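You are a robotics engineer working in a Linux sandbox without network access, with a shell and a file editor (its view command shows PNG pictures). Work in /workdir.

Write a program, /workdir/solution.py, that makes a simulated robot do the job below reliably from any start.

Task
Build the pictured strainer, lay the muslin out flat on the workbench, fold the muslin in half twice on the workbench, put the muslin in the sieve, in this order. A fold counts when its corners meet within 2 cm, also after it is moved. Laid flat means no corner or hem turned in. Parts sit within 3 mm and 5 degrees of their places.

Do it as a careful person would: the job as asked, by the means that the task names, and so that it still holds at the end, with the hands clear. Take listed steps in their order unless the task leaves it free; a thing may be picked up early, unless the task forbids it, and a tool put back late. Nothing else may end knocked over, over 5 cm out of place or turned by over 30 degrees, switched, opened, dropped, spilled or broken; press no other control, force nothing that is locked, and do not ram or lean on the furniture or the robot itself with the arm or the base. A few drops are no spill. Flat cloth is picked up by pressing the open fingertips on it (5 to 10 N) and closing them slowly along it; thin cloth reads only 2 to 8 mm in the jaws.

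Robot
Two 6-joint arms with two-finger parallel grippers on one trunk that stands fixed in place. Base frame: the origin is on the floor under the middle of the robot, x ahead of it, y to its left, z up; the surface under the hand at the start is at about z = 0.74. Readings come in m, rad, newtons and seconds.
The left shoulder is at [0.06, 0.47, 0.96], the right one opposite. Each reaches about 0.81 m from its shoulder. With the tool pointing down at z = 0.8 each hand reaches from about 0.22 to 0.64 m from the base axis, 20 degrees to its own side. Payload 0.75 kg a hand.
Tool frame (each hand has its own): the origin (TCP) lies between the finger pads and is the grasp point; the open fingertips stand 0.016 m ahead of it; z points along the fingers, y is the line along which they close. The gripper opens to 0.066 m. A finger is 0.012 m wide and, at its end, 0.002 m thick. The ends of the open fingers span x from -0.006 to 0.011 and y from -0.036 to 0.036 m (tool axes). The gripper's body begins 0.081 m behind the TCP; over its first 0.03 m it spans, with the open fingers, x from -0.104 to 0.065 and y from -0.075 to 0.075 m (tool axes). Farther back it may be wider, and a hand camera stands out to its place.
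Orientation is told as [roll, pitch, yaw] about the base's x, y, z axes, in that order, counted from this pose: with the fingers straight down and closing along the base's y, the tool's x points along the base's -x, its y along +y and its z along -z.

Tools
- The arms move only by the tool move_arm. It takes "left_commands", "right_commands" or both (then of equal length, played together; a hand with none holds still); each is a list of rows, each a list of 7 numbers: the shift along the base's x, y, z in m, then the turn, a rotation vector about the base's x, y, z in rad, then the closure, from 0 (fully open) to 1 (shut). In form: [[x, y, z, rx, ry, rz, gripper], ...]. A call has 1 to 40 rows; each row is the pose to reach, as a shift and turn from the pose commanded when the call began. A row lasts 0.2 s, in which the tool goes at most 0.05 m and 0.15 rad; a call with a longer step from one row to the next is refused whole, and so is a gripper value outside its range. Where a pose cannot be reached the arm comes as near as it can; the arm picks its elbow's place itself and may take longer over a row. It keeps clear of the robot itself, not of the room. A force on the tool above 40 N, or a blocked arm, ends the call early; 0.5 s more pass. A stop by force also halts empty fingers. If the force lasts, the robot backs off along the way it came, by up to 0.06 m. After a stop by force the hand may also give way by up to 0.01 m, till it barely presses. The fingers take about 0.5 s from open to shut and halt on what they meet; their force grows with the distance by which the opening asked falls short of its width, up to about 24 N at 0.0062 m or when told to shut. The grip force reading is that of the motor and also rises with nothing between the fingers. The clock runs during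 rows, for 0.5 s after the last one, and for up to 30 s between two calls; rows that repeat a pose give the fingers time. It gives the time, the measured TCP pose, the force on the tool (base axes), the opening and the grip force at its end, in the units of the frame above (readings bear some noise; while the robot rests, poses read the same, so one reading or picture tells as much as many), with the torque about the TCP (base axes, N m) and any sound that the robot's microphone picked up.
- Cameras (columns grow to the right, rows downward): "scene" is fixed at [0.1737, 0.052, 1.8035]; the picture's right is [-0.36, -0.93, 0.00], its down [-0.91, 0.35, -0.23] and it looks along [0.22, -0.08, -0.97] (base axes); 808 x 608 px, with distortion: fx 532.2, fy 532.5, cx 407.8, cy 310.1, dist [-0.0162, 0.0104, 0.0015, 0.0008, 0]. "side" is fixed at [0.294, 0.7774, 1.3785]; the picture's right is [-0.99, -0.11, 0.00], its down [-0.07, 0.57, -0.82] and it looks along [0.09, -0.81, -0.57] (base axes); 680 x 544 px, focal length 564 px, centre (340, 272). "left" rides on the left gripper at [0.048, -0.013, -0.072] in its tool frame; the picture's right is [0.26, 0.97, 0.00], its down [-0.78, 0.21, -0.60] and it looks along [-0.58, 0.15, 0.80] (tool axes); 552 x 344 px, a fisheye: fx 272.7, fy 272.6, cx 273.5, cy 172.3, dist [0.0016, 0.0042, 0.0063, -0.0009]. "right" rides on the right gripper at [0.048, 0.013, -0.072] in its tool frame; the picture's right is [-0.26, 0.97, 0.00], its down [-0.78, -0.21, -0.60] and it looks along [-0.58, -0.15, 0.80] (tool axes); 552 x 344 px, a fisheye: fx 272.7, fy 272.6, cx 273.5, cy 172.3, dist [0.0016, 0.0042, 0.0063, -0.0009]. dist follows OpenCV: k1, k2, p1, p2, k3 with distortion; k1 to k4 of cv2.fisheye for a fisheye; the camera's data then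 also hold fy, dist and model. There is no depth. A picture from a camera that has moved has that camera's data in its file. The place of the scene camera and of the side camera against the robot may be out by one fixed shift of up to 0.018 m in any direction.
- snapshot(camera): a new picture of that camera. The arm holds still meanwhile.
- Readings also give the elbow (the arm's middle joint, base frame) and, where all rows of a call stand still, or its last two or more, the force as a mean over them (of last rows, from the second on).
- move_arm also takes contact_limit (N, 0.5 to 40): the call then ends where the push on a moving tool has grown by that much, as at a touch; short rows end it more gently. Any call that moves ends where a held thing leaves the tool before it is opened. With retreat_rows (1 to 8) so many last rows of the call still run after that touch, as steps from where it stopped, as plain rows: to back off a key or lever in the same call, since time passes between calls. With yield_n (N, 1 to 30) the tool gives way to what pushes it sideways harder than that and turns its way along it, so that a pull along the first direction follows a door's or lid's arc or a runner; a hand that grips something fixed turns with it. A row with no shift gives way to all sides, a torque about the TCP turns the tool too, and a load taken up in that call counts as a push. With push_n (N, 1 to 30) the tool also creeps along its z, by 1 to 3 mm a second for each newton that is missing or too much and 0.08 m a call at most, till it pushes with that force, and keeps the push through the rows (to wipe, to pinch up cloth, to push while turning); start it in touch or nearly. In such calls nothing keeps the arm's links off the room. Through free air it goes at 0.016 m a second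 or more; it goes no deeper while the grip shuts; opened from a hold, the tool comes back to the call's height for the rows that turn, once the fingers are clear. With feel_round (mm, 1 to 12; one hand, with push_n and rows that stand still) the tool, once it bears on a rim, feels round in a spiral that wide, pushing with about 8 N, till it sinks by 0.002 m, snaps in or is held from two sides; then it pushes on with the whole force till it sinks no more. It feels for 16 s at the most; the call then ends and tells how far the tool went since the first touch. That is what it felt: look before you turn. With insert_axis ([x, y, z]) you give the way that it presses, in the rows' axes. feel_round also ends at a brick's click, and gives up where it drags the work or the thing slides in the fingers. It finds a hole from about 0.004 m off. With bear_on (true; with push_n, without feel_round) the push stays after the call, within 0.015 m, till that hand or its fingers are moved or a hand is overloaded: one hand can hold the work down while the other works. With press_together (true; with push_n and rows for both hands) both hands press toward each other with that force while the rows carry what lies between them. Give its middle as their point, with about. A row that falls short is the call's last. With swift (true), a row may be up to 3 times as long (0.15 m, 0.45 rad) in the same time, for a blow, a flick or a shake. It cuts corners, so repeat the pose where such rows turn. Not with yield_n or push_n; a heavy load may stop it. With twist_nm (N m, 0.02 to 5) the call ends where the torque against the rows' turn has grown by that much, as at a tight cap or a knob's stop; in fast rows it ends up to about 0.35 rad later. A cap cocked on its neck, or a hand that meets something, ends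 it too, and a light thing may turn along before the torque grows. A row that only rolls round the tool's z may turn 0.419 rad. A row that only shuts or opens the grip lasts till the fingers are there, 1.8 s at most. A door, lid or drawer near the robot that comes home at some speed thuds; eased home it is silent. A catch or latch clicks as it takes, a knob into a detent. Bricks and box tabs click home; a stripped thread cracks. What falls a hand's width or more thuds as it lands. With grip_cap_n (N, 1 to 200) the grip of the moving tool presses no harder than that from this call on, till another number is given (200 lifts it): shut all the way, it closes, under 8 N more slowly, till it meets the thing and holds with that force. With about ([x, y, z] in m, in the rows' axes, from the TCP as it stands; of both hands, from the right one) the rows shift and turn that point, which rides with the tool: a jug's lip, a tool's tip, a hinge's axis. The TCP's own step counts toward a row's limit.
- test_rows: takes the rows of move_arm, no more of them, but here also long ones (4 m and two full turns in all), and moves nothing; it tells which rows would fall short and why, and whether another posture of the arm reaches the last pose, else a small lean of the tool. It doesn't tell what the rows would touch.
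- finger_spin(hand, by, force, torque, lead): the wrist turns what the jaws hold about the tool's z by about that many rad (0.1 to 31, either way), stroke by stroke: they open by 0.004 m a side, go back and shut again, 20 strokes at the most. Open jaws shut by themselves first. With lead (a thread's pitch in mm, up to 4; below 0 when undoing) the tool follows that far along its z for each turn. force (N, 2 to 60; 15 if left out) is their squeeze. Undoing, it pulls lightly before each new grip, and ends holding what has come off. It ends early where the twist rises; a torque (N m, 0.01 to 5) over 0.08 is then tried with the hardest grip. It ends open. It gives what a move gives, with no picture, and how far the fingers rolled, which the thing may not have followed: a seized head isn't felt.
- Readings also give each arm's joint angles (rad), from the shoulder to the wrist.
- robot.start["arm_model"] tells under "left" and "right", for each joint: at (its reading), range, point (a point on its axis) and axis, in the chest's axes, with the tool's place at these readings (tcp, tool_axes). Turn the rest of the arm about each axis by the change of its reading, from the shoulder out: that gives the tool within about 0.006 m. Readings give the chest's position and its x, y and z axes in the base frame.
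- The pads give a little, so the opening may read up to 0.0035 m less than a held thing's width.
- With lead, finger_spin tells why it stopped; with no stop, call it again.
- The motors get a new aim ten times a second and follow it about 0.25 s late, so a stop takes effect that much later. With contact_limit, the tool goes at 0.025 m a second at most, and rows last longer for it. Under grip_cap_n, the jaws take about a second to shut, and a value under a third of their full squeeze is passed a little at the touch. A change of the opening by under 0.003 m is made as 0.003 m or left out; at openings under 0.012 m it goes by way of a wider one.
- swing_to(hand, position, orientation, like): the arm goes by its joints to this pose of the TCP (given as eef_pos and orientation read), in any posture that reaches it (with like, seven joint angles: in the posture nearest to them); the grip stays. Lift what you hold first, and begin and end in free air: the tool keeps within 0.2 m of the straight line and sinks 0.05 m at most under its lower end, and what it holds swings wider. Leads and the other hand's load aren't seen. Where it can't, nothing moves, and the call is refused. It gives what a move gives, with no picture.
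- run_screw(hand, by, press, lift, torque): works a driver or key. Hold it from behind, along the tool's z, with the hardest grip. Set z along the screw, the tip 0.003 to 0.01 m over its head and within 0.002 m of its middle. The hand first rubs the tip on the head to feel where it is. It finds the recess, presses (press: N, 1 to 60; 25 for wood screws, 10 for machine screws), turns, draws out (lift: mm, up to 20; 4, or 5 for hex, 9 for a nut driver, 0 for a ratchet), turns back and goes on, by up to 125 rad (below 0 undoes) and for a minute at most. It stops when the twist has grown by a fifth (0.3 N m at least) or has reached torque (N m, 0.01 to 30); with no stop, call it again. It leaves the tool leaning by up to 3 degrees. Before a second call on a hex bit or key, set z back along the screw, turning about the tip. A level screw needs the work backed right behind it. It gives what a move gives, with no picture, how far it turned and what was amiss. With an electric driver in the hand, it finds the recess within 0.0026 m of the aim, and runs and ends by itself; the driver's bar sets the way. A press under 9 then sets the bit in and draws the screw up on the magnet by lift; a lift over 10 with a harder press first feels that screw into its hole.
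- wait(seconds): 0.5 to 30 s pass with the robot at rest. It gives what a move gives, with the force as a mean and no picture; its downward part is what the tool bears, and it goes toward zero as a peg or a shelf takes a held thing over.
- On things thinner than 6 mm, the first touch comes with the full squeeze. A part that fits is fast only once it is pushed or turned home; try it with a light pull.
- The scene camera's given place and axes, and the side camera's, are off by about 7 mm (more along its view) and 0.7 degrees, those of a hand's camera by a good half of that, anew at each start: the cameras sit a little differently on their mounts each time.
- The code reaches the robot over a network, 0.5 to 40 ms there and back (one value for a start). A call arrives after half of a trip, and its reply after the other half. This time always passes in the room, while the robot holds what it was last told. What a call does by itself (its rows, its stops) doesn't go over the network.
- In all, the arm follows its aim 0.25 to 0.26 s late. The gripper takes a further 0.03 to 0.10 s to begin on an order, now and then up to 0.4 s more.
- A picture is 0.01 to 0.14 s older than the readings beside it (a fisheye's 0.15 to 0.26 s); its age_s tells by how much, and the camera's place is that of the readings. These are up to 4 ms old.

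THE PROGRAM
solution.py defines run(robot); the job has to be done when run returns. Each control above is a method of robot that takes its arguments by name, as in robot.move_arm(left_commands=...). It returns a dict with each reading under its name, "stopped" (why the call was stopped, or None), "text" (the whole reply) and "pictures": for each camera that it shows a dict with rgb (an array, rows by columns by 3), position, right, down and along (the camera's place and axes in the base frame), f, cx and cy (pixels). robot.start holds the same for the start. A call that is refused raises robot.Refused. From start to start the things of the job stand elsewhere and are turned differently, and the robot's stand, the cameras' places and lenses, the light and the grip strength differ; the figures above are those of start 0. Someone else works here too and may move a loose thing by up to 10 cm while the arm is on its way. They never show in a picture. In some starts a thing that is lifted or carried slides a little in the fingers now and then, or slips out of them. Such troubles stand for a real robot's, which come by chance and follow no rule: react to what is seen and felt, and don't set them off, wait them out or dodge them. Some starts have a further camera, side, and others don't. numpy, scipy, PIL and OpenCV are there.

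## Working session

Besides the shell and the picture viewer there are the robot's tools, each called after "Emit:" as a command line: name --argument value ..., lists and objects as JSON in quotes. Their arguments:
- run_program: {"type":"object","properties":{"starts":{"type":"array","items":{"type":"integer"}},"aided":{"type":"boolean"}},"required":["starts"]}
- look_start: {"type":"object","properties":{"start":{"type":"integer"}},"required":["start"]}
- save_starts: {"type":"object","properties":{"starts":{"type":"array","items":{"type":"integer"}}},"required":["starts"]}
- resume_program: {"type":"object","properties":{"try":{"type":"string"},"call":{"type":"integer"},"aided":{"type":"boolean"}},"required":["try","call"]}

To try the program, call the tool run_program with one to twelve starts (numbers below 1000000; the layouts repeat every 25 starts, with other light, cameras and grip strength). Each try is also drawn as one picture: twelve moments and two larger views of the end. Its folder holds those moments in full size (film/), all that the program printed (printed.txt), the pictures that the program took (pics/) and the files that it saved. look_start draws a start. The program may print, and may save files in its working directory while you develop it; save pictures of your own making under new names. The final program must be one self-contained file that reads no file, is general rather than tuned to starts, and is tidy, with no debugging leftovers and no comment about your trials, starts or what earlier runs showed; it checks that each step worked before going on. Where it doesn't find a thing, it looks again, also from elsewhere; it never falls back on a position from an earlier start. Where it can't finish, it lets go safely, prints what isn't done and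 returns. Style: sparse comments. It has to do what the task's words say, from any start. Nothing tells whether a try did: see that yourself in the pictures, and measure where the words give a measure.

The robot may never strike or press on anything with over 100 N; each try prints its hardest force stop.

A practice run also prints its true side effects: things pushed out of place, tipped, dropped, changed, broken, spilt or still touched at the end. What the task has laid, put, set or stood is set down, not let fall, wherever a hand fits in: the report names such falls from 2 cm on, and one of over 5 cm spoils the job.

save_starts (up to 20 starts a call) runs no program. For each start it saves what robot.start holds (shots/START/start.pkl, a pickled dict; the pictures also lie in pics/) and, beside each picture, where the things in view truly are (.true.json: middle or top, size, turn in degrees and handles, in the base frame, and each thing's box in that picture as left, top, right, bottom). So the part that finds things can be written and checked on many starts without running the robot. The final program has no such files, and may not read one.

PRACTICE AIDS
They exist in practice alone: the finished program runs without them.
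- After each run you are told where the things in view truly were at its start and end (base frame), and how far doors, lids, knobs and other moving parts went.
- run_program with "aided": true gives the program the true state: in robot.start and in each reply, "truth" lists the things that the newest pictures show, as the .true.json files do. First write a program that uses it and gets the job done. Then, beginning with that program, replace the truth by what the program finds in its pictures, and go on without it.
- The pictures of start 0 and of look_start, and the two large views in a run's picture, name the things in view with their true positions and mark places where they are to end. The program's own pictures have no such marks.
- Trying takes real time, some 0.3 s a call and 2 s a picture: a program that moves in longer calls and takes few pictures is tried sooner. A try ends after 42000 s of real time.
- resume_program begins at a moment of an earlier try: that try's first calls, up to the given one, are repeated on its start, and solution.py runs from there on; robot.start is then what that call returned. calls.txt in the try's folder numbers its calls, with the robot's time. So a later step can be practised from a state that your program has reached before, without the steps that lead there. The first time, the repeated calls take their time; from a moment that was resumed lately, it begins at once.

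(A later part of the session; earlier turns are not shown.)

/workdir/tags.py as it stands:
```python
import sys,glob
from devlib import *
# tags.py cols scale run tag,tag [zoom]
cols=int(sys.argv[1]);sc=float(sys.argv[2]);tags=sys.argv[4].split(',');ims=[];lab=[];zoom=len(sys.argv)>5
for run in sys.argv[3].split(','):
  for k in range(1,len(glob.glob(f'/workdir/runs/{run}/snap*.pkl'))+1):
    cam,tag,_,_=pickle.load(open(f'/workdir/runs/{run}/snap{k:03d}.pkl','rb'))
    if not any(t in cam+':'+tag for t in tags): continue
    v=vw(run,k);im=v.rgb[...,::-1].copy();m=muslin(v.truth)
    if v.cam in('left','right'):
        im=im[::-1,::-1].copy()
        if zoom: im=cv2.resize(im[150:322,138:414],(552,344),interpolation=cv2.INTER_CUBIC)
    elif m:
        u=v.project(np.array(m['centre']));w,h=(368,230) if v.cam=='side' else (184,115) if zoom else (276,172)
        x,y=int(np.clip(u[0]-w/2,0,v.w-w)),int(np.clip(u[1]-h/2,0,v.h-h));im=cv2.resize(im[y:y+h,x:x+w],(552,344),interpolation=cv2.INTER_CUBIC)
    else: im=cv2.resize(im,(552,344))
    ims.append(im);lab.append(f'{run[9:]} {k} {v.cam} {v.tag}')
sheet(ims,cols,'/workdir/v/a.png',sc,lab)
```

```bash
cd /workdir; cat src/dev.py; cat src/job.py; cat src/reach.py
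```

```text
import pickle, os
np.set_printoptions(linewidth=200, suppress=True, precision=4)
LOG=[]
KNOWN={}
def print(*a):
    with open('log.txt','a') as f: f.write(' '.join(str(x) for x in a)+'\n')
def note_truth(T):
    legs=[t for t in T if t['name']=='bamboo leg']
    if legs: KNOWN['legs']=legs
    KNOWN.update({t['name']:t for t in T[::-1]})
_look=Rig.look
def look(self,arm=None,tag=''):
    name=arm.name if arm else 'scene'
    r=self.robot.snapshot(camera=name);T=r.get('truth') or []
    if not KNOWN: note_truth(self.robot.start.get('truth') or [])
    note_truth(T)
    view=View(r['pictures'][name])
    if arm: view.pose=arm.pose@arm.mount
    elif self.scene_pose is not None: view.pose=self.scene_pose
    import sys
    tag=tag or sys._getframe(1).f_code.co_name
    LOG.append(1);view.number=len(LOG);view.truth=T
    state={a.name:dict(pose=a.pose,q=a.q,errors=a.errors,mount=a.mount,width=a.width) for a in self.arms}
    pickle.dump((name,tag,dict(r['pictures'][name],pose=view.pose,state=state,calls=CALLS[0]),T),open('snap%03d.pkl'%len(LOG),'wb'))
    return view
Rig.look=look
def side(rig,tag=''):
    try: r=rig.robot.snapshot(camera='side')
    except rig.robot.Refused: return
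    LOG.append(1);pickle.dump(('side',tag,r['pictures']['side'],r.get('truth') or []),open('snap%03d.pkl'%len(LOG),'wb'))
CALLS=[0]
_take=Rig.take
def take(self,reply):
    self.clock=reply['clock']
    import re,sys
    where=[]
    fr=sys._getframe(1)
    while fr: where.append(fr.f_code.co_name);fr=fr.f_back
    where='<'.join(w for w in where if w not in('send','play','move','go','travel','run','<module>'))[:28]
    if reply['stopped']: print('   STOP',round(reply['clock'],1),where,reply['stopped'][8:52])
    for m in re.findall(r'(\w+) hand out of reach[^(]*\(([^)]*)',reply['text']): 
        if reply['clock']>DEV.get('short',0)+3: print('   SHORT',round(reply['clock'],1),where,m[0],m[1][:30])
        DEV['short']=reply['clock']
    return _take(self,reply)
Rig.take=take
def save_state(job,name='state.pkl'):
    pickle.dump(dict(arms={a.name:(a.errors,a.mount,a.nominal) for a in job.rig.arms},scene=job.rig.scene_pose,stand=job.stand,board=job.board,known=KNOWN),open(name,'wb'))
def load_state(job,name):
    d=pickle.load(open(name,'rb'))
    for a in job.rig.arms: a.errors,a.mount,a.nominal=d['arms'][a.name]
    job.rig.scene_pose,job.stand,job.board=d['scene'],d['stand'],d['board'];KNOWN.update(d['known'])
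def true_stand():
    s=KNOWN['drip stand'];return level([*s['centre'][:2],np.radians(s['yaw']+90)],BOARD)
def dev_leg(b,view,corner):
    if 'legs' not in KNOWN: return ''
    S=true_stand();want=np.array([corner[0]*.0875,corner[1]*.0875,SOCKET_FLOOR+LEG/2])
    d,t=min(((apply(inv(S),t['centre'])-want,t['tilt']) for t in KNOWN['legs']),key=lambda x:norm(x[0]))
    return 'TRUE',(d*1000).round(1),t
def dev_sieve(b,view):
    t=[t for t in view.truth if t['name']=='sieve' and 'centre' in t]
    if not t: return ''
    t=t[0];S=true_stand()
    return 'TRUE',(apply(inv(S),t['centre'])*1000).round(1),t['tilt'],wrap(t['yaw']-KNOWN['drip stand']['yaw'],90),t['foot_top_z']

def start_no():
    import re
    return int(re.search(r'start(\d+)',os.getcwd())[1])
def quick(job):
    name=f'/workdir/states/{start_no()}.pkl'
    if os.path.exists(name): load_state(job,name);job.park()
    else: job.calibrate();save_state(job)
def mus():
    m=KNOWN['muslin'];return np.array(m['own_corners']),m.get('lies_open')
def true_corners(f):
    G=f.job.stand@inv(true_stand());c=apply(G,mus()[0]);c[:,2]=mus()[0][:,2];return c
def try_build(job):
    job.calibrate();save_state(job)
    b=Builder(job)
    try: b.legs();b.sieve()
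    except Failure as e:
        print('FAIL',e);job.rig.jaws({a:0.06 for a in job.rig.arms});job.park()
    save_state(job,'built.pkl')
    print('end',job.rig.clock)
def mm(x): return np.round(np.asarray(x)*1000).astype(int)

import itertools
DEV=dict(away=0,sieve=0,tries=22,aside=0.064,track=[(.05,.048),(.1,.042),(.135,.032)],jut=.032,bite=.02,edge=0,on=0,thin=0.00115,beyond=0.002)
def ordered(f,box):
    c=true_corners(f);ways=[np.roll(c[::d],k,0) for d in (1,-1) for k in range(4)]
    return min(ways,key=lambda x:np.sum(np.minimum(norm(x[:,:2]-box),.15)))
def dev_pinch(f,grasps,how):
    for arm in grasps: f.rig.look(arm,'pinched')
    c=true_corners(f);name=[n+str(w.index(how)) for n,w in (('H',AT_HEM),('T',TOP_LAYER),('B',BOTH_LAYERS)) if how in w][0]
    print('  pinch',name,*[f'{a.name[0]}{a.width*1000:.1f} t{np.sort(mm(norm(c-a.tip)))[0]} s{np.degrees(f.grips[a].skew):.0f}' for a,(T,e) in grasps.items()],'#',len(LOG))
def dev_hang(f):
    f.rig.look(None,'hang');side(f.rig,'hang');c=true_corners(f);out=[]
    for a in f.rig.arms:
        i=np.argmin(norm(c-a.tip));b=min([(i+1)%4,(i-1)%4],key=lambda m:c[m,2]);out.append(norm(c[b]-a.tip))
    print('  hang',mm(out),'f',*[round(float(np.dot(a.force[:2],f.leftward))) for a in f.rig.arms])
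def dev_state(f,patch,box,flaws):
    if f.rig.clock>DEV.get('limit',1e9): raise Failure('time')
    if patch.area<.5*SIDE**2: return print('state',round(f.rig.clock),mus()[1],'#',len(LOG))
    c=ordered(f,box);d=norm(c[:,:2]-box-.004*unit(box.mean(0)-box))
    print('state',round(f.rig.clock),mus()[1],*[f'{mm(x)}/{mm(y)}z{mm(p[2]-BENCH)}' for x,y,p in zip(flaws,d,c)],'at',mm(f.local(box[0])-f.local(f.home)),'#',len(LOG))
def dev_half(f,hem,flaws):
    c=true_corners(f);low=c[np.argsort(c[:,2])[:2]];low=low[np.argsort(-low[:,1])];o=f.local(f.home);wide=norm(hem[1]-hem[0])>.2
    print('  half',mm(flaws),'seen',mm(f.local(hem[:2])-o).ravel(),'off',mm(f.local(low[:,:2])-f.local(hem[:1+wide])).ravel(),'#',len(LOG))
    if wide: DEV['low']=[int(np.argmin(norm(c-p))) for p in low]
def dev_tips(f,tag):
    f.rig.look(None,tag);c=true_corners(f);a,b=DEV.get('low',(0,1));d=(b-a)%4;c=c[[a,(a-d)%4,(b+d)%4,b]];loc=f.local(c[:,:2])
    if tag.endswith('1'): print(tag.upper(),round(f.rig.clock),'L',mm(loc[1]-loc[0]),'R',mm(loc[2]-loc[3]),'z',mm(c[:,2]-BENCH),'#',len(LOG))
    else: print(tag.upper(),round(f.rig.clock),mm(loc[0]-f.local(f.home if tag!='end' else f.job.stand[:2,3])),*mm(loc[1:]-loc[0]),'z',mm(c[:,2]-BENCH),'gap',mm(norm(loc[:,None]-loc).max()),mm(norm(c[:,None]-c).max()),'#',len(LOG))
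def trace_build(*a):
    with open('build.txt','a') as f: f.write(' '.join(str(x) for x in a)+'\n')
DEV_ASIDE=[0,0,0,0]
def resumed(robot,run='031'):
    old=pickle.load(open(f'/workdir/shots/{start_no()%25}/start.pkl','rb'))
    robot.start['pictures']=old['pictures']
    for k in old: robot.start.setdefault(k,old[k])
    job=Job(robot);load_state(job,f'/workdir/runs/{run}_start{start_no()}/built.pkl')
    f=Folder(job);job.rig.clock=0
    f.follow_strainer();f.home=f.choose_home();f.withdraw()
    return f
def measure(f,xy):
    arm=f.right;T=f.hands.stances({arm:f.wish(arm,xy,0.0)})[arm];f.visit({arm:shifted(T,0.03*UP)},grip=0.9);f.rig.go(arm,shifted(T,0.008*UP),step=0.015);z=[]
    for n in (5,15):
        f.rig.play({arm:[T]*3},forces={arm:[-0.7*n*UP,-n*UP,-n*UP]},dogged=True);z.append(round((arm.tip[2]-BENCH)*1000,1))
    f.rig.go(arm,shifted(T,0.03*UP),step=0.015,gain=0);return [float(x) for x in z]

def dev_held(f):
    for a in f.rig.arms: f.rig.look(a,'held')
    c=true_corners(f);B=f.bench[:3,:3]
    print('  held',*[a.name[0]+' '+' '.join(str(mm((p-a.tip)@B)) for p in c[np.argsort(c[:,2])] if norm(p-a.tip)<.07) for a in f.rig.arms])
def dev_inspect(f,box,ks,tag):
    ends={arm:Corner(box[k],unit(box.mean(0)-box[k] if len(ks)<2 else unit(box[k-1]-box[k])+unit(box[k-3]-box[k])),slant=arm.side*np.pi/4*(len(ks)>1)) for arm,k in ks.items()}
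    if not f.can_pinch(ends): return print('  no inspect')
    f.visit({arm:shifted(T,0.04*UP-0.02*at(T[:2,2],0.0)-0.017*e) for arm,(T,e) in f.grasps(ends,AT_HEM[0]).items()},grip=0.0)
    for arm in ends: f.rig.look(arm,tag)
    f.withdraw(*ends)
def dev_low(f,spot):
    a=f.left;f.rig.look(a,'low');p=apply(a.pose,[0,a.width/2,TIP]);print('  low',mm([*(f.local(p[:2])-spot),p[2]-BENCH]),'tips',*[mm([*(f.local(c[:2])-spot),c[2]-BENCH]) for c in true_corners(f)])
def dev_scooped(f):
    a=f.left;f.rig.look(a,'pinched');c=true_corners(f);B=f.bench[:3,:3]
    print('  scooped',round(a.width*1000,1),*[mm((p-a.tip)@B) for p in c],'#',len(LOG))


class Job:
    def __init__(self, robot):
        self.rig = Rig(robot)
        self.left, self.right = self.rig.arms
        self.stand = self.board = None

    def rest(self, arm):
        return frame(rotz(arm.side * 0.2) @ DOWN, [0.22, arm.side * 0.55, 1.1])

    def park(self, *arms):
        arms = [arm for arm in arms or self.rig.arms if apart(arm.pose, self.rest(arm))[0] > 0.03 or not arm.synced]
        paths = {arm: [shifted(arm.pose, max(1.0 - arm.p[2], 0) * UP), self.rest(arm)] for arm in arms if arm.synced or arm.p[2] < 0.97}
        if paths:
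            self.rig.move(paths, step=0.048)
        for arm in arms:
            if not arm.synced:
                self.rig.swing(arm, self.rest(arm))

    def calibrate(self):
        for _ in range(3):
            self.park()
            self.rig.scene_pose = None
            scene = self.rig.look()
            stand, seen = find_stand(scene)
            if seen < 0.45:
                continue
            survey = Survey(self.rig, scene, stand)
            for arm in self.rig.arms:
                good = survey.calibrate(arm)
                self.park(arm)
                if not good:
                    break
            else:
                self.stand, self.board = survey.part(0, survey.x), survey.part(1, survey.x)
                self.survey = survey
                return
        raise Failure('the drip stand was not found')

    def relocate(self):
        """Parks the hands and follows the stand and the board if they have been moved."""
        self.park()
        view = self.rig.look()
        near = locate(view, STAND_EDGES, flat(self.stand), BOARD, 0.009, 0.06)
        stand, seen = near if near[1] > 0.55 else max(near, find_stand(view), key=lambda fit: fit[1])
        if seen > 0.4 and norm(apply(stand, STAND_EDGES.points) - apply(self.stand, STAND_EDGES.points)).max() > 0.003:
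            self.stand = stand
        board, sure = locate(view, BOARD_EDGES, flat(self.board), BOARD, 0.009, 0.06)
        if sure < 0.5:
            board, sure = locate(view, BOARD_EDGES, flat(self.stand @ BOARD_FROM_STAND), BOARD, 0.03, 0.15)
        trace_build('relocate', seen, sure, (stand - self.stand)[:2, 3] * 1000, (board - self.board)[:2, 3] * 1000)
        if sure > 0.5 and apart(board, self.board)[0] > 0.003:
            self.board = board


# The hand as boxes in the tool's frame: fingers, knuckles, rail, both camera mounts and wrist.
HAND_BOXES = np.array([[[-0.011, -0.024, -0.025], [0.011, 0.024, -0.005]], [[-0.022, -0.05, -0.081], [0.022, 0.05, -0.03]],
                       [[-0.037, -0.075, -0.115], [0.037, 0.075, -0.081]], [[0.0, -0.028, -0.1], [0.066, 0.028, -0.06]],
                       [[-0.108, -0.03, -0.14], [0.0, 0.03, -0.078]], [[-0.04, -0.045, -0.24], [0.04, 0.045, -0.115]]])
HAND_CORNERS = np.array([[box[i, 0], box[j, 1], box[k, 2]] for box in HAND_BOXES for i in (0, 1) for j in (0, 1) for k in (0, 1)])


def tilted(yaw, tilt):
    """Orientations with the fingers turned by yaw about the vertical and then swung out by the level vector tilt."""
    yaw, tilt = np.atleast_1d(yaw), np.atleast_2d(tilt)
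    return rot(at(tilt[:, ::-1] * [1, -1], 0.0)) @ rot(yaw[:, None] * UP) @ DOWN


def yaw_and_tilt(T):
    tilt = unit(T[:2, 2]) * np.arccos(np.clip(-T[2, 2], -1, 1))
    return heading(DOWN @ tilted(0.0, tilt)[0].T @ -T[:3, 0]), tilt


def tip_of(T):
    return apply(T, [0, 0, TIP])


def rocked(T, e, angle):
    """T turned about its fingertips so that the finger on the side of e goes down."""
    R = rot(angle * np.cross(UP, e)) @ T[:3, :3]
    return frame(R, tip_of(T) - TIP * R[:, 2])


def span_at(height):
    """How far out from the shoulder the wrist gets at a height above it."""
    steep = HIGH[1] + KINK - 0.02
    drop = UPPER * np.cos(steep) - height
    hanging = UPPER * np.sin(steep) + np.sqrt(np.maximum(FORE ** 2 - drop ** 2, 0))
    return np.where(drop > 0.04, hanging, np.sqrt(np.maximum(0.596 ** 2 - height ** 2, 0)))


def gap_to(T, points):
    local = apply(inv(T), points[norm(points - T[:3, 3]) < 0.3])[:, None]
    beyond = np.maximum(HAND_BOXES[:, 0] - local, local - HAND_BOXES[:, 1])
    return (norm(np.maximum(beyond, 0)) + np.minimum(beyond.max(-1), 0)).min(initial=1.0)


def clearance(T, points):
    """How far a hand stays from the bench, from the robot's own stand and from some points."""
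    x, _, z = apply(T, HAND_CORNERS[8:]).T
    return min(gap_to(T, points), z.min() - BENCH + 0.004, np.maximum(x - 0.172, z - 0.89).min())


def forearms_gap(arms, poses):
    lines = [np.linspace(*arm.chain(arm.ik(T))[0][1:], 9) for arm, T in zip(arms, poses)]
    return min(gap_to(poses[0], lines[1]) - 0.04, gap_to(poses[1], lines[0]) - 0.04, norm(lines[0][:, None] - lines[1]).min() - 0.08)


def hand_gaps(first, second):
    """For all pairs of two hands' poses, the widest gap that a plane between them leaves."""
    line = second[0, :3, 3] - first[0, :3, 3]
    if norm(line[:2]) > 0.4:
        return np.ones((len(first), len(second)))
    turn, rise = (a.ravel() for a in np.meshgrid(heading(line) + np.arange(-0.9, 1, 0.3), np.arange(-0.9, 1, 0.225)))
    normals = at((toward(turn) * np.cos(rise)).T, np.sin(rise))
    a, b = (np.float32((HAND_CORNERS @ T[:, :3, :3].transpose(0, 2, 1) + T[:, None, :3, 3]) @ normals.T) for T in (first, second))
    return (b.min(1)[None] - a.max(1)[:, None]).max(-1)


class Wish:
    """A place for the fingertips with the yaw and tilt that would suit best.

    With level the closing line stays level; work gives the poses that the hand will take there, which must be free too."""

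    def __init__(self, tip, yaw, tilt, level=False, last=None, turns=(-1.2, 1.2), flip=False, work=lambda T: [T]):
        self.tip, self.yaw, self.tilt = tip, yaw, np.asarray(tilt, float)
        self.level, self.last, self.turns, self.flip, self.work = level, last, turns, flip, work


class Hands:
    """Leads the fingertips along paths, turning and leaning the hands as reach and obstacles demand."""

    def __init__(self, rig, obstacles):
        self.rig, self.obstacles = rig, obstacles

    def options(self, arm, wish):
        """Poses for a wish with their costs and shortfalls, the cheapest first."""
        bearing, tilt = arm.bearing(wish.tip), wish.tilt
        yaw = np.clip(wish.yaw, bearing - 2.75, bearing + 2.75)
        step = 0.1 if wish.level else 0.2
        yaws = yaw + step * np.arange(round(wish.turns[0] / step), round(wish.turns[1] / step) + 1)
        yaws = np.r_[yaws, [bearing] * int(yaws[0] < bearing < yaws[-1]), *[yaws + a for a in (-np.pi, np.pi) if wish.flip]]
        yaws = yaws[np.abs(yaws - bearing) < 2.8]
        if wish.level:
            yaws, leans = (g.ravel() for g in np.meshgrid(yaws, np.arange(-0.95, 0.96, 0.05)))
            tilts = toward(yaws).T * leans[:, None]
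        else:
            tilts = [lean * toward(bearing + np.arange(-1.2, 1.21, 0.2)).T for lean in np.arange(0.1, 1.7, 0.1)]
            tilts += [tilt + r * toward(np.arange(8) * np.pi / 4).T for r in (0.1, 0.25)]
            tilts = np.vstack([tilt, [0, 0], *tilts] + ([wish.last[1]] if wish.last else []))
            yaws, tilts = np.repeat(yaws, len(tilts)), np.tile(tilts, (len(yaws), 1))
        R = tilted(yaws, tilts)
        pads = wish.tip - TIP * R[:, :, 2] + 0.005 * np.abs(R[:, 2, :1]) * UP
        wrist = pads - R @ (PAD + [0, 0, HAND]) - arm.shoulder
        short = np.maximum(norm(wrist[:, :2]) - np.minimum(span_at(wrist[:, 2] - 0.035 * wish.level), span_at(wrist[:, 2]) - 0.012 * wish.level), 0)
        pads -= short[:, None] * at(unit(wrist[:, :2]), 0.0)
        cost = np.abs(wrap(yaws - yaw, np.pi)) + 0.6 * (np.abs(yaws - yaw) > np.pi / 2) + norm(tilts - tilt) + 100 * short + arm.awkward(R, pads)
        if wish.last:
            cost += 0.5 * np.abs(yaws - wish.last[0]) + 0.7 * norm(tilts - wish.last[1])
        best = np.argsort(cost)[:400]
        poses = np.tile(np.eye(4), (len(best), 1, 1))
        poses[:, :3, :3], poses[:, :3, 3] = R[best], pads[best]
        return cost[best], poses, short[best]

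    def stances(self, wishes, strict=False):
        """Poses for one or both hands that keep clear of things and of each other."""
        arms = self.rig.arms
        costs, poses, shorts = zip(*(self.options(arm, wishes[arm]) if arm in wishes else (np.zeros(1), arm.pose[None], np.zeros(1)) for arm in arms))
        gaps = hand_gaps(*poses)
        total, rooms = costs[0][:, None] + costs[1] + 200 * np.maximum(0.014 - gaps, 0), {}
        while True:
            pair = np.unravel_index(np.argmin(total), total.shape)
            chosen = [poses[0][pair[0]], poses[1][pair[1]]]
            if not np.isfinite(total[pair]):
                raise Failure('a place is out of reach')
            fresh = [k for k, arm in enumerate(arms) if arm in wishes and (arm, pair[k]) not in rooms]
            for k in fresh:
                work = wishes[arms[k]].work(chosen[k])
                room = rooms[arms[k], pair[k]] = min(min(clearance(T, self.obstacles), float(arms[k].reaches(T))) for T in work)
                cost = 40 * max(0.012 - room, 0) + 300 * max(0.004 - room, 0) + 2 * (room <= 0) if arms[k].reaches(chosen[k]) else np.inf
                (total.T if k else total)[pair[k]] += cost
            if not fresh:
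                if pair in rooms or len(rooms) > 900:
                    break
                rooms[pair] = forearms_gap(arms, chosen)
                total[pair] += 200 * max(0.012 - rooms[pair], 0)
        self.cost = total[pair]
        self.why = gaps[pair], [(shorts[k][pair[k]], rooms.get((arm, pair[k]))) for k, arm in enumerate(arms)]
        if strict and (gaps[pair] < 0.007 or any(shorts[k][pair[k]] > 0.003 or rooms.get((arm, pair[k]), 1) < 0.001 for k, arm in enumerate(arms))):
            raise Failure('a place is out of reach')
        return {arm: T for arm, T in zip(arms, chosen) if arm in wishes}

    def route(self, routes):
        """Each route lists places for the fingertips and ends in a pose; gives poses in which the hands turn evenly on the way."""
        places = {arm: np.array([arm.tip, *way, tip_of(T)]) for arm, (way, T) in routes.items()}
        marks = np.r_[0, np.cumsum(np.max([norm(np.diff(p, axis=0)) for p in places.values()], 0) + 1e-6)]
        times = np.concatenate([[0]] + [np.linspace(a, b, int(np.ceil((b - a) / 0.04)) + 1)[1:] for a, b in zip(marks, marks[1:])])
        steps = [{arm: arm.pose for arm in routes}] + [{arm: T for arm, (_, T) in routes.items()}] * (len(times) - 1)

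        def attitude(arm, T):
            yaw, tilt = yaw_and_tilt(T)
            return np.r_[arm.bearing(T[:3, 3]) + wrap(yaw - arm.bearing(T[:3, 3])), tilt]

        def swept(A, B):
            return [between(A, B, t) for t in (0, 0.35, 0.7)]

        def wish(arm, i, neighbour, careful):
            first, final, last = (attitude(arm, steps[k][arm]) for k in (0, -1, neighbour))
            now = first + np.clip(1.4 * times[i] / marks[-1] - 0.15, 0, 1) * (final - first)
            now += 0.6 * careful * (last - now)
            return Wish(np.array([np.interp(times[i], marks, c) for c in places[arm].T]), now[0], now[1:], last=(last[0], last[1:]),
                        work=lambda T: swept(T, steps[neighbour][arm]) if careful else [T])

        inner = range(1, len(times) - 1)
        for i in inner:
            steps[i] = self.stances({arm: wish(arm, i, i - 1, False) for arm in routes})
        for side in (1, -1):
            for i in inner[::-side]:
                tight = {arm: min(clearance(T, self.obstacles) for T in swept(steps[i][arm], steps[i + side][arm])) < 0.002 for arm in routes}
                if any(tight.values()):
                    steps[i] = self.stances({arm: wish(arm, i, i + side, tight[arm]) for arm in routes})
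        return {arm: [step[arm] for step in steps[1:]] for arm in routes}

    def travel(self, routes, step=0.04, **options):
        return self.rig.move(self.route(routes), step, **options)
```

```bash
cd /workdir; cat src/arm.py; cat src/base.py
```

```text
HAND = 0.2
UPPER, FORE, KINK = np.hypot(0.06, 0.3), 0.3, np.arctan2(0.06, 0.3)
LOW = np.array([-2.9, -1.7, 0.45, -2.9, -1.7, -2.9])
HIGH = np.array([2.9, 1.19, 2.95, 2.9, 2.1, 2.9])
STICTION = np.array([3.0, 18.0, 7.0, 1.0, 4.0, 3.5]) * 1e-3
STIFFNESS = np.array([60.0, 150.0, 330.0, 30.0, 60.0, 30.0])
PAD = np.array([0.0025, 0.0, 0.0])


def spin(axis, a):
    c, s = np.cos(a), np.sin(a)
    return np.array([[c, 0, s], [0, 1, 0], [-s, 0, c]] if axis == 1 else [[c, -s, 0], [s, c, 0], [0, 0, 1]])


def between(A, B, t):
    return frame(rot(t * rotvec(B[:3, :3] @ A[:3, :3].T)) @ A[:3, :3], A[:3, 3] + t * (B[:3, 3] - A[:3, 3]))


def apart(A, B):
    return norm(B[:3, 3] - A[:3, 3]), norm(rotvec(B[:3, :3] @ A[:3, :3].T))


def shifted(T, d):
    return frame(T[:3, :3], T[:3, 3] + d)


class Arm:
    """One arm's kinematics and state. Poses are those of the pads' middle, with the joints' errors taken out."""

    def __init__(self, name, start):
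        self.name, self.side = name, 1 if name == 'left' else -1
        self.shoulder = np.array(start['arm_model'][name]['point'][1]) + start['chest position']
        self.errors = np.zeros(6)
        self.read(start)
        self.aim, self.synced = self.told, False
        self.bias, self.stiction, self.drag = np.array([0, 0.005, 0.002, 0, 0.001, 0]), STICTION.copy(), np.zeros(6)
        self.grip = float(np.clip(1 - self.width / GAPE, 0, 1))
        self.mount = self.nominal = inv(self.pose) @ View(start['pictures'][name]).pose

    def read(self, reply):
        n, s = self.name, -self.side
        self.told = told = frame(Rotation.from_euler('xyz', reply[n + '_orientation']).as_matrix() @ DOWN, reply[n + '_eef_pos'])
        joints = np.array(reply[n + '_joint angles'])[[0, 1, 3, 4, 5, 6]] * [s, 1, 1, s, 1, s]
        self.q = self.ik(shifted(told, told[:3, :3] @ PAD), joints)
        if np.abs(self.q - joints).max() > 0.02:
            self.q = joints
        self.force = np.array(reply[n + '_force'])
        self.width = reply[n + '_width']

    def chain(self, q):
        """Shoulder, elbow and wrist points, and the tool's pose."""
        R = spin(2, q[0]) @ spin(1, q[1])
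        elbow = self.shoulder + R @ [0.06, 0.0, 0.3]
        R = R @ spin(1, q[2])
        wrist = elbow + FORE * R[:, 2]
        R = R @ spin(2, q[3]) @ spin(1, q[4]) @ spin(2, q[5])
        return np.array([self.shoulder, elbow, wrist]), frame(R, wrist + R @ (PAD + [0, 0, HAND]))

    def fk(self, q):
        return self.chain(q)[1]

    def ik(self, T, near=None):
        near, most = (np.zeros(6), 2.3) if near is None else (near, np.pi / 2)
        w = apply(T, -PAD - [0, 0, HAND]) - self.shoulder
        bend = np.arccos(np.clip((w @ w - UPPER ** 2 - FORE ** 2) / (2 * UPPER * FORE), -1, 1))
        lift = np.arctan2(np.hypot(w[0], w[1]), w[2]) - np.arctan2(FORE * np.sin(bend), UPPER + FORE * np.cos(bend))
        M = (spin(2, heading(w)) @ spin(1, lift + bend)).T @ T[:3, :3]
        pitch, roll = np.arccos(np.clip(M[2, 2], -1, 1)), np.arctan2(M[1, 2], M[0, 2])
        if abs(wrap(roll - near[3])) > most:
            pitch, roll = -pitch, roll + np.pi
        roll = near[3] + wrap(roll - near[3])
        twist = heading(((spin(2, roll) @ spin(1, pitch)).T @ M)[:, 0])
        return np.array([heading(w), lift - KINK, bend + KINK, roll, pitch, near[5] + wrap(twist - near[5])])

    def reaches(self, T, margin=0.0):
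        q = self.ik(T) - self.errors
        return bool(np.all(q > LOW + margin) and np.all(q < HIGH - margin) and (q[4] > 0.3 or abs(np.sin(q[3]) * np.sin(q[4])) < 0.04))

    def awkward(self, R, p):
        """A cost for each of many poses: infinite out of range, and growing as the wrist straightens out of the arm's plane."""
        w = p - R @ (PAD + [0, 0, HAND]) - self.shoulder
        bend = np.arccos(np.clip((norm(w) ** 2 - UPPER ** 2 - FORE ** 2) / (2 * UPPER * FORE), -1, 1))
        lift = np.arctan2(norm(w[:, :2]), w[:, 2]) - np.arctan2(FORE * np.sin(bend), UPPER + FORE * np.cos(bend))
        out = at(unit(w[:, :2]), 0.0)
        forearm = np.sin(lift + bend)[:, None] * out + np.cos(lift + bend)[:, None] * UP
        across = np.cross(UP, out)
        aside, under, along = (np.sum(R[:, :, 2] * axis, -1) for axis in (across, np.cross(across, forearm), forearm))
        pitch, roll = np.arccos(np.clip(along, -1, 1)), np.abs(np.arctan2(aside, under))
        fine = (lift - KINK - self.errors[1] < HIGH[1]) & (pitch < HIGH[4] - 0.1) & (((pitch > 0.38) & (roll < 1.9)) | (np.abs(aside) < 0.012))
        return np.where(fine, np.maximum(0.6 - pitch, 0) + 0.3 * np.maximum(roll - 0.8, 0), np.inf)

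    @property
    def pose(self):
        return self.fk(self.q + self.errors)

    @property
    def p(self):
        return self.pose[:3, 3]

    @property
    def tip(self):
        return apply(self.pose, [0, 0, TIP])

    def sag(self, q):
        """How far the command must lead the joints against gravity."""
        joints, T = self.chain(q)
        out = np.hypot(*(np.vstack([joints, T[:3, 3]]) - self.shoulder)[:, :2].T)
        hand = 0.65 * out[2] + 0.35 * out[3]
        return -np.array([0, 0.032 * out[1] + 0.013 * out[2] + 0.04 * hand, 0.006 * out[2] + 0.018 * hand - 0.024 * out[1], 0, 0, 0])

    def strain(self, q, force):
        """How far the command must lead the joints for the hand to push with a force."""
        torque = np.array([(self.fk(q + d) - self.fk(q))[:3, 3] @ force for d in np.eye(6) * 1e-6]) / 1e-6
        return torque / STIFFNESS

    def guess_aim(self, stuck):
        """After a stop or a row that fell short, the commanded pose can only be guessed from the joints."""
        C = self.fk(self.q + self.sag(self.q) + self.bias + stuck * self.stiction * self.drag)
        self.aim, self.synced = shifted(C, -C[:3, :3] @ PAD), False

    def commands(self, poses, forces=None):
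        """What to command so that the hand passes through these poses; also the joints' last goals and directions."""
        q, drag, out = self.q, np.zeros(6), []
        lead = self.ik(shifted(self.aim, self.aim[:3, :3] @ PAD), q) - q - self.sag(q) - self.bias
        lead = np.clip(lead, -self.stiction, self.stiction)
        for k, T in enumerate(poses):
            goal = self.ik(T, q + self.errors) - self.errors
            ahead = goal if forces is None else self.ik(shifted(T, 0.002 * unit(forces[k] - 1e-6 * UP)), q + self.errors) - self.errors
            drag, q = np.where(np.abs(ahead - q) > 0.001, np.sign(ahead - q), drag), np.where(np.abs(goal - q) > 0.001, goal, q)
            c = q + self.sag(q) + self.bias + np.where(drag == 0, lead, self.stiction * drag)
            C = self.fk(c if forces is None else c + self.strain(q, forces[k]))
            out.append(shifted(C, -C[:3, :3] @ PAD))
        return out, q, drag

    def row(self, T, grip):
        return np.r_[(T - self.aim)[:3, 3], rotvec(T[:3, :3] @ self.aim[:3, :3].T), grip].tolist()

    def learn(self, start, goal, drag, gain):
        """Updates the friction model from where the joints came to rest in free air."""
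        miss = gain * np.clip(goal - self.q, -0.6 * STICTION - 0.002, 0.6 * STICTION + 0.002) * (drag != 0)
        turned = (drag * self.drag < 0) * np.where(np.abs(goal - start) < 0.06, 0.5, 0.3)
        self.stiction = np.clip(self.stiction + turned * drag * miss, 0.4 * STICTION, 1.7 * STICTION)
        self.bias = np.clip(self.bias + (1 - turned) * miss, -0.01 - STICTION, 0.01 + STICTION)

    def bearing(self, p):
        return heading(np.asarray(p)[:2] - self.shoulder[:2])

    def hold(self, tip, yaw=None, lean=0.0, most=1.3):
        """Pose with the fingertips at a point and the closing line level, leaning out no more than the reach needs."""
        yaw = self.bearing(tip) if yaw is None else yaw
        out = 1.0 if abs(wrap(yaw - self.bearing(tip))) <= np.pi / 2 else -1.0
        for a in np.arange(lean, max(most, lean) + 0.001, 0.03):
            R = spin(2, yaw) @ spin(1, -out * a) @ DOWN
            T = frame(R, tip - TIP * R[:, 2])
            if self.reaches(T):
                break
        return T

    def body(self, q):
        """Balls that cover the arm and hand: middles and radii."""
        joints, T = self.chain(q)
        t = np.linspace(0, 1, 7)[:, None]
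        hand = [[0, 0, 0], [0, 0, -0.05], [0, 0, -0.1], [0, 0, -0.15], [-0.08, 0, -0.1], [0.05, 0, -0.085],
                [0, 0.055, -0.1], [0, -0.055, -0.1]]
        balls = np.vstack([joints[0] + t * (joints[1] - joints[0]), joints[1] + t * (joints[2] - joints[1]), apply(T, hand)])
        return balls, np.array([0.06] * 7 + [0.045] * 7 + [0.02, 0.04, 0.055, 0.05, 0.04, 0.025, 0.03, 0.03])

    def hides(self, eye, points, q=None):
        """Which points the arm hides from an eye."""
        balls, radii = self.body(self.q + self.errors if q is None else q)
        ray = np.asarray(points) - eye
        t = np.clip((balls - eye) @ ray.T / np.sum(ray * ray, -1), 0, 1)
        return np.any(norm(eye + t[..., None] * ray - balls[:, None]) < radii[:, None], 0)


class Rig:
    """Moves the arms and takes pictures."""

    def __init__(self, robot):
        self.robot = robot
        self.left, self.right = self.arms = Arm('left', robot.start), Arm('right', robot.start)
        self.scene_pose, self.halted = None, False

    def other(self, arm):
        return self.left if arm is self.right else self.right

    def take(self, reply):
        for arm in self.arms:
            arm.read(reply)
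        return reply

    def play(self, plans, grips=None, forces=None, gain=0.8, **options):
        """Plays one pose a row for each arm in plans; grips and forces give its closures and pushes by row."""
        grips, forces = grips or {}, forces or {}
        aims = {arm: arm.commands(poses, forces.get(arm)) for arm, poses in plans.items()}
        starts = {arm: arm.q for arm in plans}
        reply = self.send({arm: list(zip(aims[arm][0], grips.get(arm, [arm.grip] * len(plans[arm])))) for arm in plans}, **options)
        for arm, (_, goal, drag) in aims.items():
            free = gain and arm not in forces and not self.halted
            if free and arm.synced:
                arm.learn(starts[arm], goal, drag, gain)
            arm.drag = np.where(drag == 0, arm.drag, drag)
            if free and not arm.synced and np.all(drag[:3] != 0):
                arm.guess_aim(1.0)
        return reply

    def send(self, rows, dogged=False, swift=False):
        """Commands rows of pose and closure. It goes on after a row that falls short, and when dogged after a stop too."""
        done, count, mishaps = 0, len(next(iter(rows.values()))), 0
        while done < count:
            part, owners = {arm: [(arm.aim, arm.grip)] for arm in rows}, []
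            for i in range(done, count):
                steps = [apart(part[arm][-1][0], rows[arm][i][0]) for arm in rows]
                n = int(np.ceil(max(max(d / 0.049, w / 0.147, 1e-3) for d, w in steps) / (3 if swift else 1)))
                if len(owners) + n > 40:
                    break
                for arm, way in part.items():
                    way += [(between(way[-1][0], rows[arm][i][0], j / n), rows[arm][i][1]) for j in range(1, n + 1)]
                owners += [i] * n
            commands = {arm.name + '_commands': [arm.row(*row) for row in way[1:]] for arm, way in part.items()}
            reply = self.take(self.robot.move_arm(**commands, **({'swift': True} if swift else {})))
            short = [arm for arm in rows if arm.name + ' hand out of reach' in reply['text']]
            self.halted = bool(reply['stopped'] or short)
            row = self.halted and re.search(r'row (\d+)', reply['stopped'] or reply['text'].split('out of reach')[1])
            last = min(int(row[1]), len(owners)) if row else len(owners)
            for arm, way in part.items():
                arm.aim, arm.grip = way[last]
                if reply['stopped'] or arm in short:
                    arm.guess_aim(0.0 if reply['stopped'] else 0.5)
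            done, mishaps = owners[last - 1] + 1, mishaps + self.halted
            if mishaps > 8 or (reply['stopped'] and not dogged):
                break
        return reply

    def allows(self, arm, poses):
        """Whether the robot would follow these poses, which it doesn't where it comes too near itself."""
        rows = [arm.row(T, arm.grip) for T in arm.commands(poses)[0]]
        return 'would fall short' not in self.robot.test_rows(**{arm.name + '_commands': rows})['text']

    def swing(self, arm, T):
        """Goes to a pose by an absolute command, so that the commanded pose is known again."""
        aim = arm.commands([T])[0][0]
        q = arm.ik(T) * [-arm.side, 1, 1, -arm.side, 1, -arm.side]
        angles = Rotation.from_matrix(aim[:3, :3] @ DOWN).as_euler('xyz')
        self.take(self.robot.swing_to(hand=arm.name, position=aim[:3, 3].tolist(), orientation=angles.tolist(),
                                      like=np.insert(q, 2, 0.0).tolist()))
        arm.aim, arm.synced = aim, True

    def press(self, goals, newtons, rows=3):
        """Pushes straight down with hands that bear on something at about these poses."""
        forces = -UP * np.linspace(0, newtons, rows + 1)[1:, None]
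        return self.play({arm: [T] * rows for arm, T in goals.items()}, forces={arm: forces for arm in goals})

    def move(self, paths, step=0.04, grip=None, rest=0, **options):
        """Leads each arm in paths through its poses; the arms pass them together and ease into the last."""
        paths = {arm: [arm.pose, *poses] for arm, poses in paths.items()}
        count = len(next(iter(paths.values())))
        spans = [max(max(d / step, w / max(0.125, 3 * step - 0.02), 1e-6) for d, w in (apart(*p[i:i + 2]) for p in paths.values()))
                 for i in range(count - 1)]
        marks = np.r_[0, np.cumsum(spans)]
        ease = [e for e in (0.5, 0.12) if e < 0.7 * marks[-1] and e * step > 0.002]
        top = marks[-1] - (ease[0] if ease else 0)
        times = [*np.linspace(0, top, int(np.ceil(top)) + 1)[1:], *(marks[-1] - np.array([*ease[1:], 0] if ease else []))]
        times += [marks[-1]] * rest
        index = np.clip(np.searchsorted(marks, times) - 1, 0, count - 2)
        plans = {arm: [between(p[i], p[i + 1], (t - marks[i]) / spans[i]) for i, t in zip(index, times)]
                 for arm, p in paths.items()}
        return self.play(plans, None if grip is None else {arm: [grip] * len(times) for arm in plans}, **options)

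    def go(self, arm, *poses, **options):
        return self.move({arm: poses}, **options)

    def ease_down(self, arm, goal):
        """Comes down to a pose so that every joint arrives turning as it would on the further way down."""
        q = arm.ik(goal, arm.q)
        turn = arm.ik(shifted(goal, -0.012 * UP), q) - q
        turn += np.where(turn < -1e-4, -0.007, 0.007)
        return self.play({arm: [arm.fk(q - turn * t) for t in (1, 1, 1, 0.8, 0.6, 0.4, 0.25, 0.13, 0.05, 0)]}, gain=0.55)

    def settle(self, goals, within=0.001, tries=3):
        """Corrects what is left between the hands and their goals."""
        for _ in range(tries):
            off = {arm: [T] for arm, T in goals.items() if apart(arm.pose, T)[0] > within or apart(arm.pose, T)[1] > 12 * within}
            if not off:
                break
            self.move(off)

    def jaws(self, widths, rows=1, **options):
        """Opens or shuts hands to these widths, evenly over so many rows."""
        ramps = {arm: np.linspace(arm.grip, np.clip(1 - w / GAPE, 0, 1), rows + 1)[1:] for arm, w in widths.items()}
        return self.send({arm: [(arm.aim, g) for g in ramp] for arm, ramp in ramps.items()}, **options)

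    def wait(self, seconds):
        return self.take(self.robot.wait(seconds=seconds))

    def look(self, arm=None):
        """A picture from a hand's camera or the scene camera, with the camera's calibrated pose."""
        name = arm.name if arm else 'scene'
        view = View(self.robot.snapshot(camera=name)['pictures'][name])
        if arm:
            view.pose = arm.pose @ arm.mount
        elif self.scene_pose is not None:
            view.pose = self.scene_pose
        return view
import copy
import itertools
import re

import cv2
import numpy as np
from scipy import ndimage, optimize
from scipy.spatial.transform import Rotation

BENCH = 0.74
TIP = 0.016
GAPE = 0.066
UP = np.array([0.0, 0.0, 1.0])
DOWN = np.diag([-1.0, 1.0, -1.0])


class Failure(Exception):
    pass


def unit(v):
    v = np.asarray(v, float)
    return v / np.maximum(np.linalg.norm(v, axis=-1, keepdims=True), 1e-12)


def norm(v):
    return np.linalg.norm(v, axis=-1)


def rot(v):
    return Rotation.from_rotvec(v).as_matrix()


def rotvec(R):
    return Rotation.from_matrix(R).as_rotvec()


def rotz(a):
    return rot([0.0, 0.0, a])


def wrap(a, period=2 * np.pi):
    return (a + period / 2) % period - period / 2


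def heading(v):
    return np.arctan2(v[1], v[0])


def toward(a):
    return np.array([np.cos(a), np.sin(a)])


def at(xy, z):
    xy = np.asarray(xy, float)
    return np.concatenate([xy[..., :2], np.broadcast_to(z, xy.shape[:-1])[..., None]], -1)


def frame(R, p):
    T = np.eye(4)
    T[:3, :3], T[:3, 3] = R, p
    return T


def apply(T, points):
    return np.asarray(points, float) @ T[:3, :3].T + T[:3, 3]


inv = np.linalg.inv


class View:
    """A picture with its lens and its camera's pose."""

    def __init__(self, data):
        self.rgb = np.ascontiguousarray(data['rgb'])
        self.h, self.w = self.rgb.shape[:2]
        axes = np.array([data['right'], data['down'], data['along']], float).T
        self.pose = frame(Rotation.from_matrix(axes).as_matrix(), data['position'])
        self.f = np.array([data['f'], data.get('fy', data['f'])], float)
        self.c = np.array([data['cx'], data['cy']], float)
        self.fisheye = data.get('model') == 'fisheye'
        self.dist = np.asarray(data.get('dist', np.zeros(5)), float)

    @property
    def eye(self):
        return self.pose[:3, 3]

    def _bend(self, xy):
        k1, k2, p1, p2, k3 = self.dist
        x, y = xy[..., 0], xy[..., 1]
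        r2 = np.minimum(x * x + y * y, 2.0)
        g = 1 + r2 * (k1 + r2 * (k2 + r2 * k3))
        return np.stack([x * g + 2 * p1 * x * y + p2 * (r2 + 2 * x * x),
                         y * g + p1 * (r2 + 2 * y * y) + 2 * p2 * x * y], -1)

    def _gain(self, angle):
        a, k = angle * angle, self.dist
        return 1 + a * (k[0] + a * (k[1] + a * (k[2] + a * k[3])))

    def lens(self, q):
        if self.fisheye:
            r = np.maximum(np.hypot(q[..., 0], q[..., 1]), 1e-9)
            angle = np.minimum(np.arctan2(r, q[..., 2]), 1.6)
            xy = q[..., :2] * (angle * self._gain(angle) / r)[..., None]
        else:
            xy = self._bend(q[..., :2] / np.maximum(q[..., 2:], 1e-3))
        return xy * self.f + self.c

    def project(self, points):
        return self.lens((np.asarray(points, float) - self.eye) @ self.pose[:3, :3])

    def rays(self, pixels):
        seen = (np.asarray(pixels, float) - self.c) / self.f
        if self.fisheye:
            r = np.maximum(norm(seen), 1e-9)
            angle = r
            for _ in range(6):
                angle = r / self._gain(angle)
            q = np.concatenate([seen * (np.sin(angle) / r)[..., None], np.cos(angle)[..., None]], -1)
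        else:
            xy = seen
            for _ in range(6):
                xy = xy + seen - self._bend(xy)
            q = unit(at(xy, 1.0))
        return q @ self.pose[:3, :3].T

    def ground(self, pixels, z):
        d = self.rays(pixels)
        return self.eye + d * ((z - self.eye[2]) / np.minimum(d[..., 2], -1e-3))[..., None]

    def inside(self, pixels, margin=2):
        u, v = pixels[..., 0], pixels[..., 1]
        return (u > margin) & (v > margin) & (u < self.w - 1 - margin) & (v < self.h - 1 - margin)


def sample(image, pixels, border=cv2.BORDER_REPLICATE):
    """Bilinear values of an image at a 2-d array of pixels."""
    pixels = np.asarray(pixels, np.float32)
    return cv2.remap(image, pixels, None, cv2.INTER_LINEAR, borderMode=border)


class Plan:
    """A raster over a level plane; rows run along -x and columns along -y."""

    def __init__(self, low, high, step):
        self.high, self.step = np.asarray(high, float), step
        self.shape = tuple(np.round((self.high - low) / step).astype(int))

    def world(self, cells):
        return self.high - np.asarray(cells, float)[..., ::-1] * self.step

    def cell(self, xy):
        return ((self.high - np.asarray(xy, float)[..., :2]) / self.step)[..., ::-1]

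    def grid(self):
        return self.world(np.stack(np.meshgrid(np.arange(self.shape[1]), np.arange(self.shape[0])), -1))

    def draw(self, view, z, image=None):
        image = view.rgb if image is None else image
        return sample(image, view.project(at(self.grid(), z)), cv2.BORDER_CONSTANT)
```

```bash
cd /workdir; cat cl.sh rl.sh; for s in 27 30 35 38 43 46 47; do echo == $s; grep -A60 RAW1 runs/058_start$s/log.txt | grep -v "slide\|STOP\|SHORT\|land\|brink\|jutted" | cut -c1-150 | head -22; done
```

```text
#!/bin/bash
r=$1; shift
for s in "$@"; do echo "== $s"; grep -vE "STOP|SHORT" /workdir/runs/${r}_start$s/log.txt | sed -E 's/np.int64//g; s/ +/ /g; s/\[ /[/g; s/ (l|r) w([0-9.]+) h[0-9]+//g; s/tip\[([0-9]+) [0-9]+\]/t\1/g; s/\[True, True\]//; s/ drag//; s/ # /#/; s/^ //' | tr '\n' ';' | sed 's/;state/\nS/g'; echo; done
#!/bin/bash
cd /workdir; d=$(ls -d runs/*_start* | sort | tail -1); date +%H:%M; echo $d; cat $d/log.txt | cut -c1-170; python3 tags.py ${2:-5} ${3:-.7} ${d#runs/} ${1:-right:,left:,fold2,jut,end,side:}
== 27
RAW1 324 L [23  4] R [14 16] z [ 6 14  2  1] # 106
  folded [ 1 -2  6 -8] [4 0 0 0] [9 2 4 3]
IRON1 341 L [18  5] R [19 15] z [ 7 11  1  1] # 108
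  folded [-9  4  6  3] [3 0 1 6] [4 3 6 7]
  pinch B0 r2.7 t35 s0 # 113
  hang [439 107] f -4 -10
  stub [-2 -3]
HELD2 364 [  1 -11] [19  7] [ 34 -44] [ 26 -67] z [ 7 13 37 31] gap 75 77 # 121
FOLD2 368 [  1 -11] [16  8] [27 15] [ 0 -5] z [ 7  6 15 43] gap 33 43 # 123
  folded [10  6 -7 10] [18  0  0 10] [ 7  3  4 19]
  stance [0.4  0.45 0.2 ] 17
SLIP jut
== 30
RAW1 310 L [0 3] R [ 7 13] z [ 1 11  2  1] # 110
  folded [7 2 6 3] [5 0 0 0] [8 4 3 3]
IRON1 329 L [1 3] R [ 9 13] z [1 8 2 1] # 112
  folded [0 4 6 5] [1 0 0 0] [6 4 3 4]
  pinch B0 r2.9 t44 s0 # 117
  hang [401 117] f -6 -10
  stub [ 0 -3]
HELD2 353 [ 16 -12] [1 4] [ 14 -48] [ 16 -59] z [ 1  6 24 36] gap 64 71 # 125
FOLD2 358 [ 16 -12] [0 4] [4 6] [-3 11] z [ 1  4 13 11] gap 11 15 # 127
  folded [0 6 8 5] [6 0 0 3] [15  4  4  9]
  stance [0.6  0.45 0.1 ] 11
SLIP jut
== 35
RAW1 346 L [5 0] R [ 9 21] z [3 4 2 1] # 107
  folded [4 3 5 2] [0 0 0 0] [2 3 3 2]
IRON1 364 L [5 0] R [10 20] z [3 3 2 1] # 109
  folded [-3  5  8  3] [0 0 2 0] [2 5 3 3]
  pinch B0 r2.9 t53 s0 # 114
  hang [392 121] f -8 -8
  stub [0 0]
HELD2 389 [ 4 -2] [5 2] [ 20 -20] [  8 -53] z [ 2  2 33  9] gap 55 56 # 122
FOLD2 394 [ 4 -2] [5 2] [10  1] [-2  1] z [ 1  1 12 27] gap 12 27 # 124
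  folded [0 5 3 5] [1 0 0 2] [-2  2  3 10]
  stance [0.5  0.45 0.2 ] 15
  low [-15  13 -18] tips [-25  -3  25] [-13  -2   9] [-18  -3  -2] [-22  -5  -3]
  low [-16 -24 -17] tips [-23  -6  29] [-12  -4  12] [-18 -13   1] [-17 -16  -5]
  scooped 3.0 [ 4 11  9] [12 26 23] [-5 16 23] [ 4 12  6] # 131
UP 428 [-36 -50] [0 9] [ 9 23] [3 1] z [371 388 376 373] gap 24 25 # 132
DOWN 435 [145 213] [-5 -1] [15  5] [ 0 -2] z [163 182 181 164] gap 21 24 # 135
END 440 [-52  59] [-1 13] [14  6] [  1 -14] z [146 157 163 163] gap 27 28 # 137
== 38
RAW1 358 L [9 4] R [13 11] z [3 5 2 1] # 114
  folded [7 0 4 2] [5 0 0 0] [7 4 2 2]
IRON1 376 L [7 4] R [14  7] z [3 6 2 1] # 116
  folded [-2  2  5  2] [2 0 2 0] [7 4 3 3]
  pinch B0 r2.8 t45 s0 # 121
  hang [397 119] f -8 -6
  stub [1 0]
HELD2 402 [ 13 -11] [9 7] [ 18 -42] [ 10 -46] z [ 3  8 16  7] gap 53 53 # 129
FOLD2 406 [ 13 -11] [8 7] [ 8 10] [-2  5] z [ 3  8 29 31] gap 13 29 # 131
  folded [9 3 4 4] [7 0 0 3] [14  3  4 10]
  stance [0.3  0.45 0.  ] 13
  low [-14  13 -21] tips [-38 -22  11] [-29 -15  12] [-24 -18 -10] [-22 -25 -17]
  low [-14 -24 -21] tips [-41 -57  -2] [-32 -28   7] [-28 -34 -13] [-23 -41 -18]
  scooped 2.8 [-42 -17  -9] [-22 -12  17] [-26   1   1] [-22  -4 -12] # 140
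UP 463 [-47 -67] [4 5] [24 -1] [  5 -24] z [376 390 399 397] gap 30 33 # 141
DOWN 470 [114 216] [-1 -3] [ -1 -16] [-21 -11] z [153 166 173 150] gap 24 31 # 144
END 475 [-77  33] [ 2 16] [ 0 19] [-18 -14] z [144 144 159 147] gap 38 40 # 146
== 43
RAW1 362 L [7 1] R [-1 19] z [ 4 13 10  1] # 111
  folded [4 5 7 1] [0 0 0 0] [2 0 3 2]
IRON1 380 L [2 3] R [ 4 15] z [1 7 4 1] # 113
  folded [0 4 7 3] [0 0 0 0] [4 4 3 3]
  pinch B0 r3.3 t53 s0 # 118
  hang [392 126] f -9 -6
  stub [-1 -2]
HELD2 406 [11  1] [3 3] [  8 -47] [ 13 -57] z [ 1  7 24  9] gap 60 60 # 126
FOLD2 410 [11  1] [3 3] [  3 -28] [  3 -46] z [ 1  7 20  5] gap 49 49 # 128
  folded [-3  7 -6  1] [0 0 0 0] [4 3 2 2]
  stance [0.4  0.45 0.25] 18
  low [-18  12 -17] tips [-24 -55   1] [-23 -42   6] [-30  -6 -10] [-29 -11 -15]
  low [-18 -24 -16] tips [ -17 -101    7] [-18 -88  10] [-36 -55  -7] [-33 -61 -16]
  scooped 1.3 [-15 -63 -11] [-18 -49  -9] [-29 -14 -29] [-26 -21 -36] # 137
SLIP lead
== 46
RAW1 378 L [10  1] R [23 23] z [10 10  7  1] # 117
  folded [-2  3 13  5] [0 0 0 0] [4 3 7 5]
IRON1 398 L [9 0] R [23 22] z [10 11  7  1] # 119
  folded [-2  5  9  6] [0 0 1 1] [ 3  3 10  4]
  pinch B0 r7.8 t34 s0 # 124
  hang [625 182] f -8 -7
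  stub [-1 -2]
HELD2 422 [14 -6] [10  1] [ 31 -41] [ -41 -166] z [10 12 19  3] gap 175 175 # 132
FOLD2 426 [14 -6] [11  1] [ 33 -20] [ -41 -166] z [10 13 23  3] gap 175 175 # 134
  folded [77 22  7  4] [ 0 31  0  0] [5 3 3 3]
SLIP folded
state 427 0.35 # 136
  spread 0
  pinch T0 r2.4 t117 s0 # 139
state 454 0.25 # 140
  spread -1
  pinch T0 l2.4 t80 s-12 r2.1 t49 s-5 # 145
  stretch [19] 159
  hang [151 229] f -3 14
state 489 0.34 # 149
  spread -1
  pinch T0 l3.0 t85 s68 r2.1 t24 s-5 # 155
== 47
RAW1 375 L [ 19 -12] R [ 9 19] z [ 1 12  5  1] # 108
  folded [ 3  0 12  7] [2 0 0 0] [6 4 5 3]
IRON1 392 L [ 17 -12] R [-1 13] z [ 1 14 11  1] # 110
  folded [-4  3  6  6] [0 0 0 1] [4 6 4 4]
  pinch B0 r2.1 t53 s0 # 115
  hang [377 120] f -10 -7
  stub [ 0 -2]
HELD2 417 [15 -4] [ 15 -13] [6 2] [ 21 -59] z [ 1 13 32 33] gap 63 70 # 123
FOLD2 422 [14 -4] [ 17 -10] [ 2 10] [13 -9] z [ 1 13  2 39] gap 26 43 # 125
  folded [ 2  5 11  6] [1 0 0 3] [8 3 5 7]
  stance [0.5  0.45 0.1 ] 12
  low [-13  14 -20] tips [-20  -7  19] [-21  -4  -4] [ -5 -20  10] [-17 -15  -9]
  low [-13 -23 -20] tips [-20  -8  20] [-21 -18  -3] [ -5 -20  10] [-16 -17  -8]
  scooped 8.3 [ 5 19 39] [-8 23 34] [10 14 14] [-4 12 12] # 138
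UP 526 [ -7 -38] [12  5] [ 4 23] [16 23] z [379 369 391 389] gap 28 30 # 139
DOWN 533 [215 251] [16  1] [4 3] [11 -5] z [166 163 194 192] gap 16 33 # 142
END 538 [-65  60] [15 -5] [-2 12] [3 4] z [144 156 155 163] gap 24 24 # 144
```

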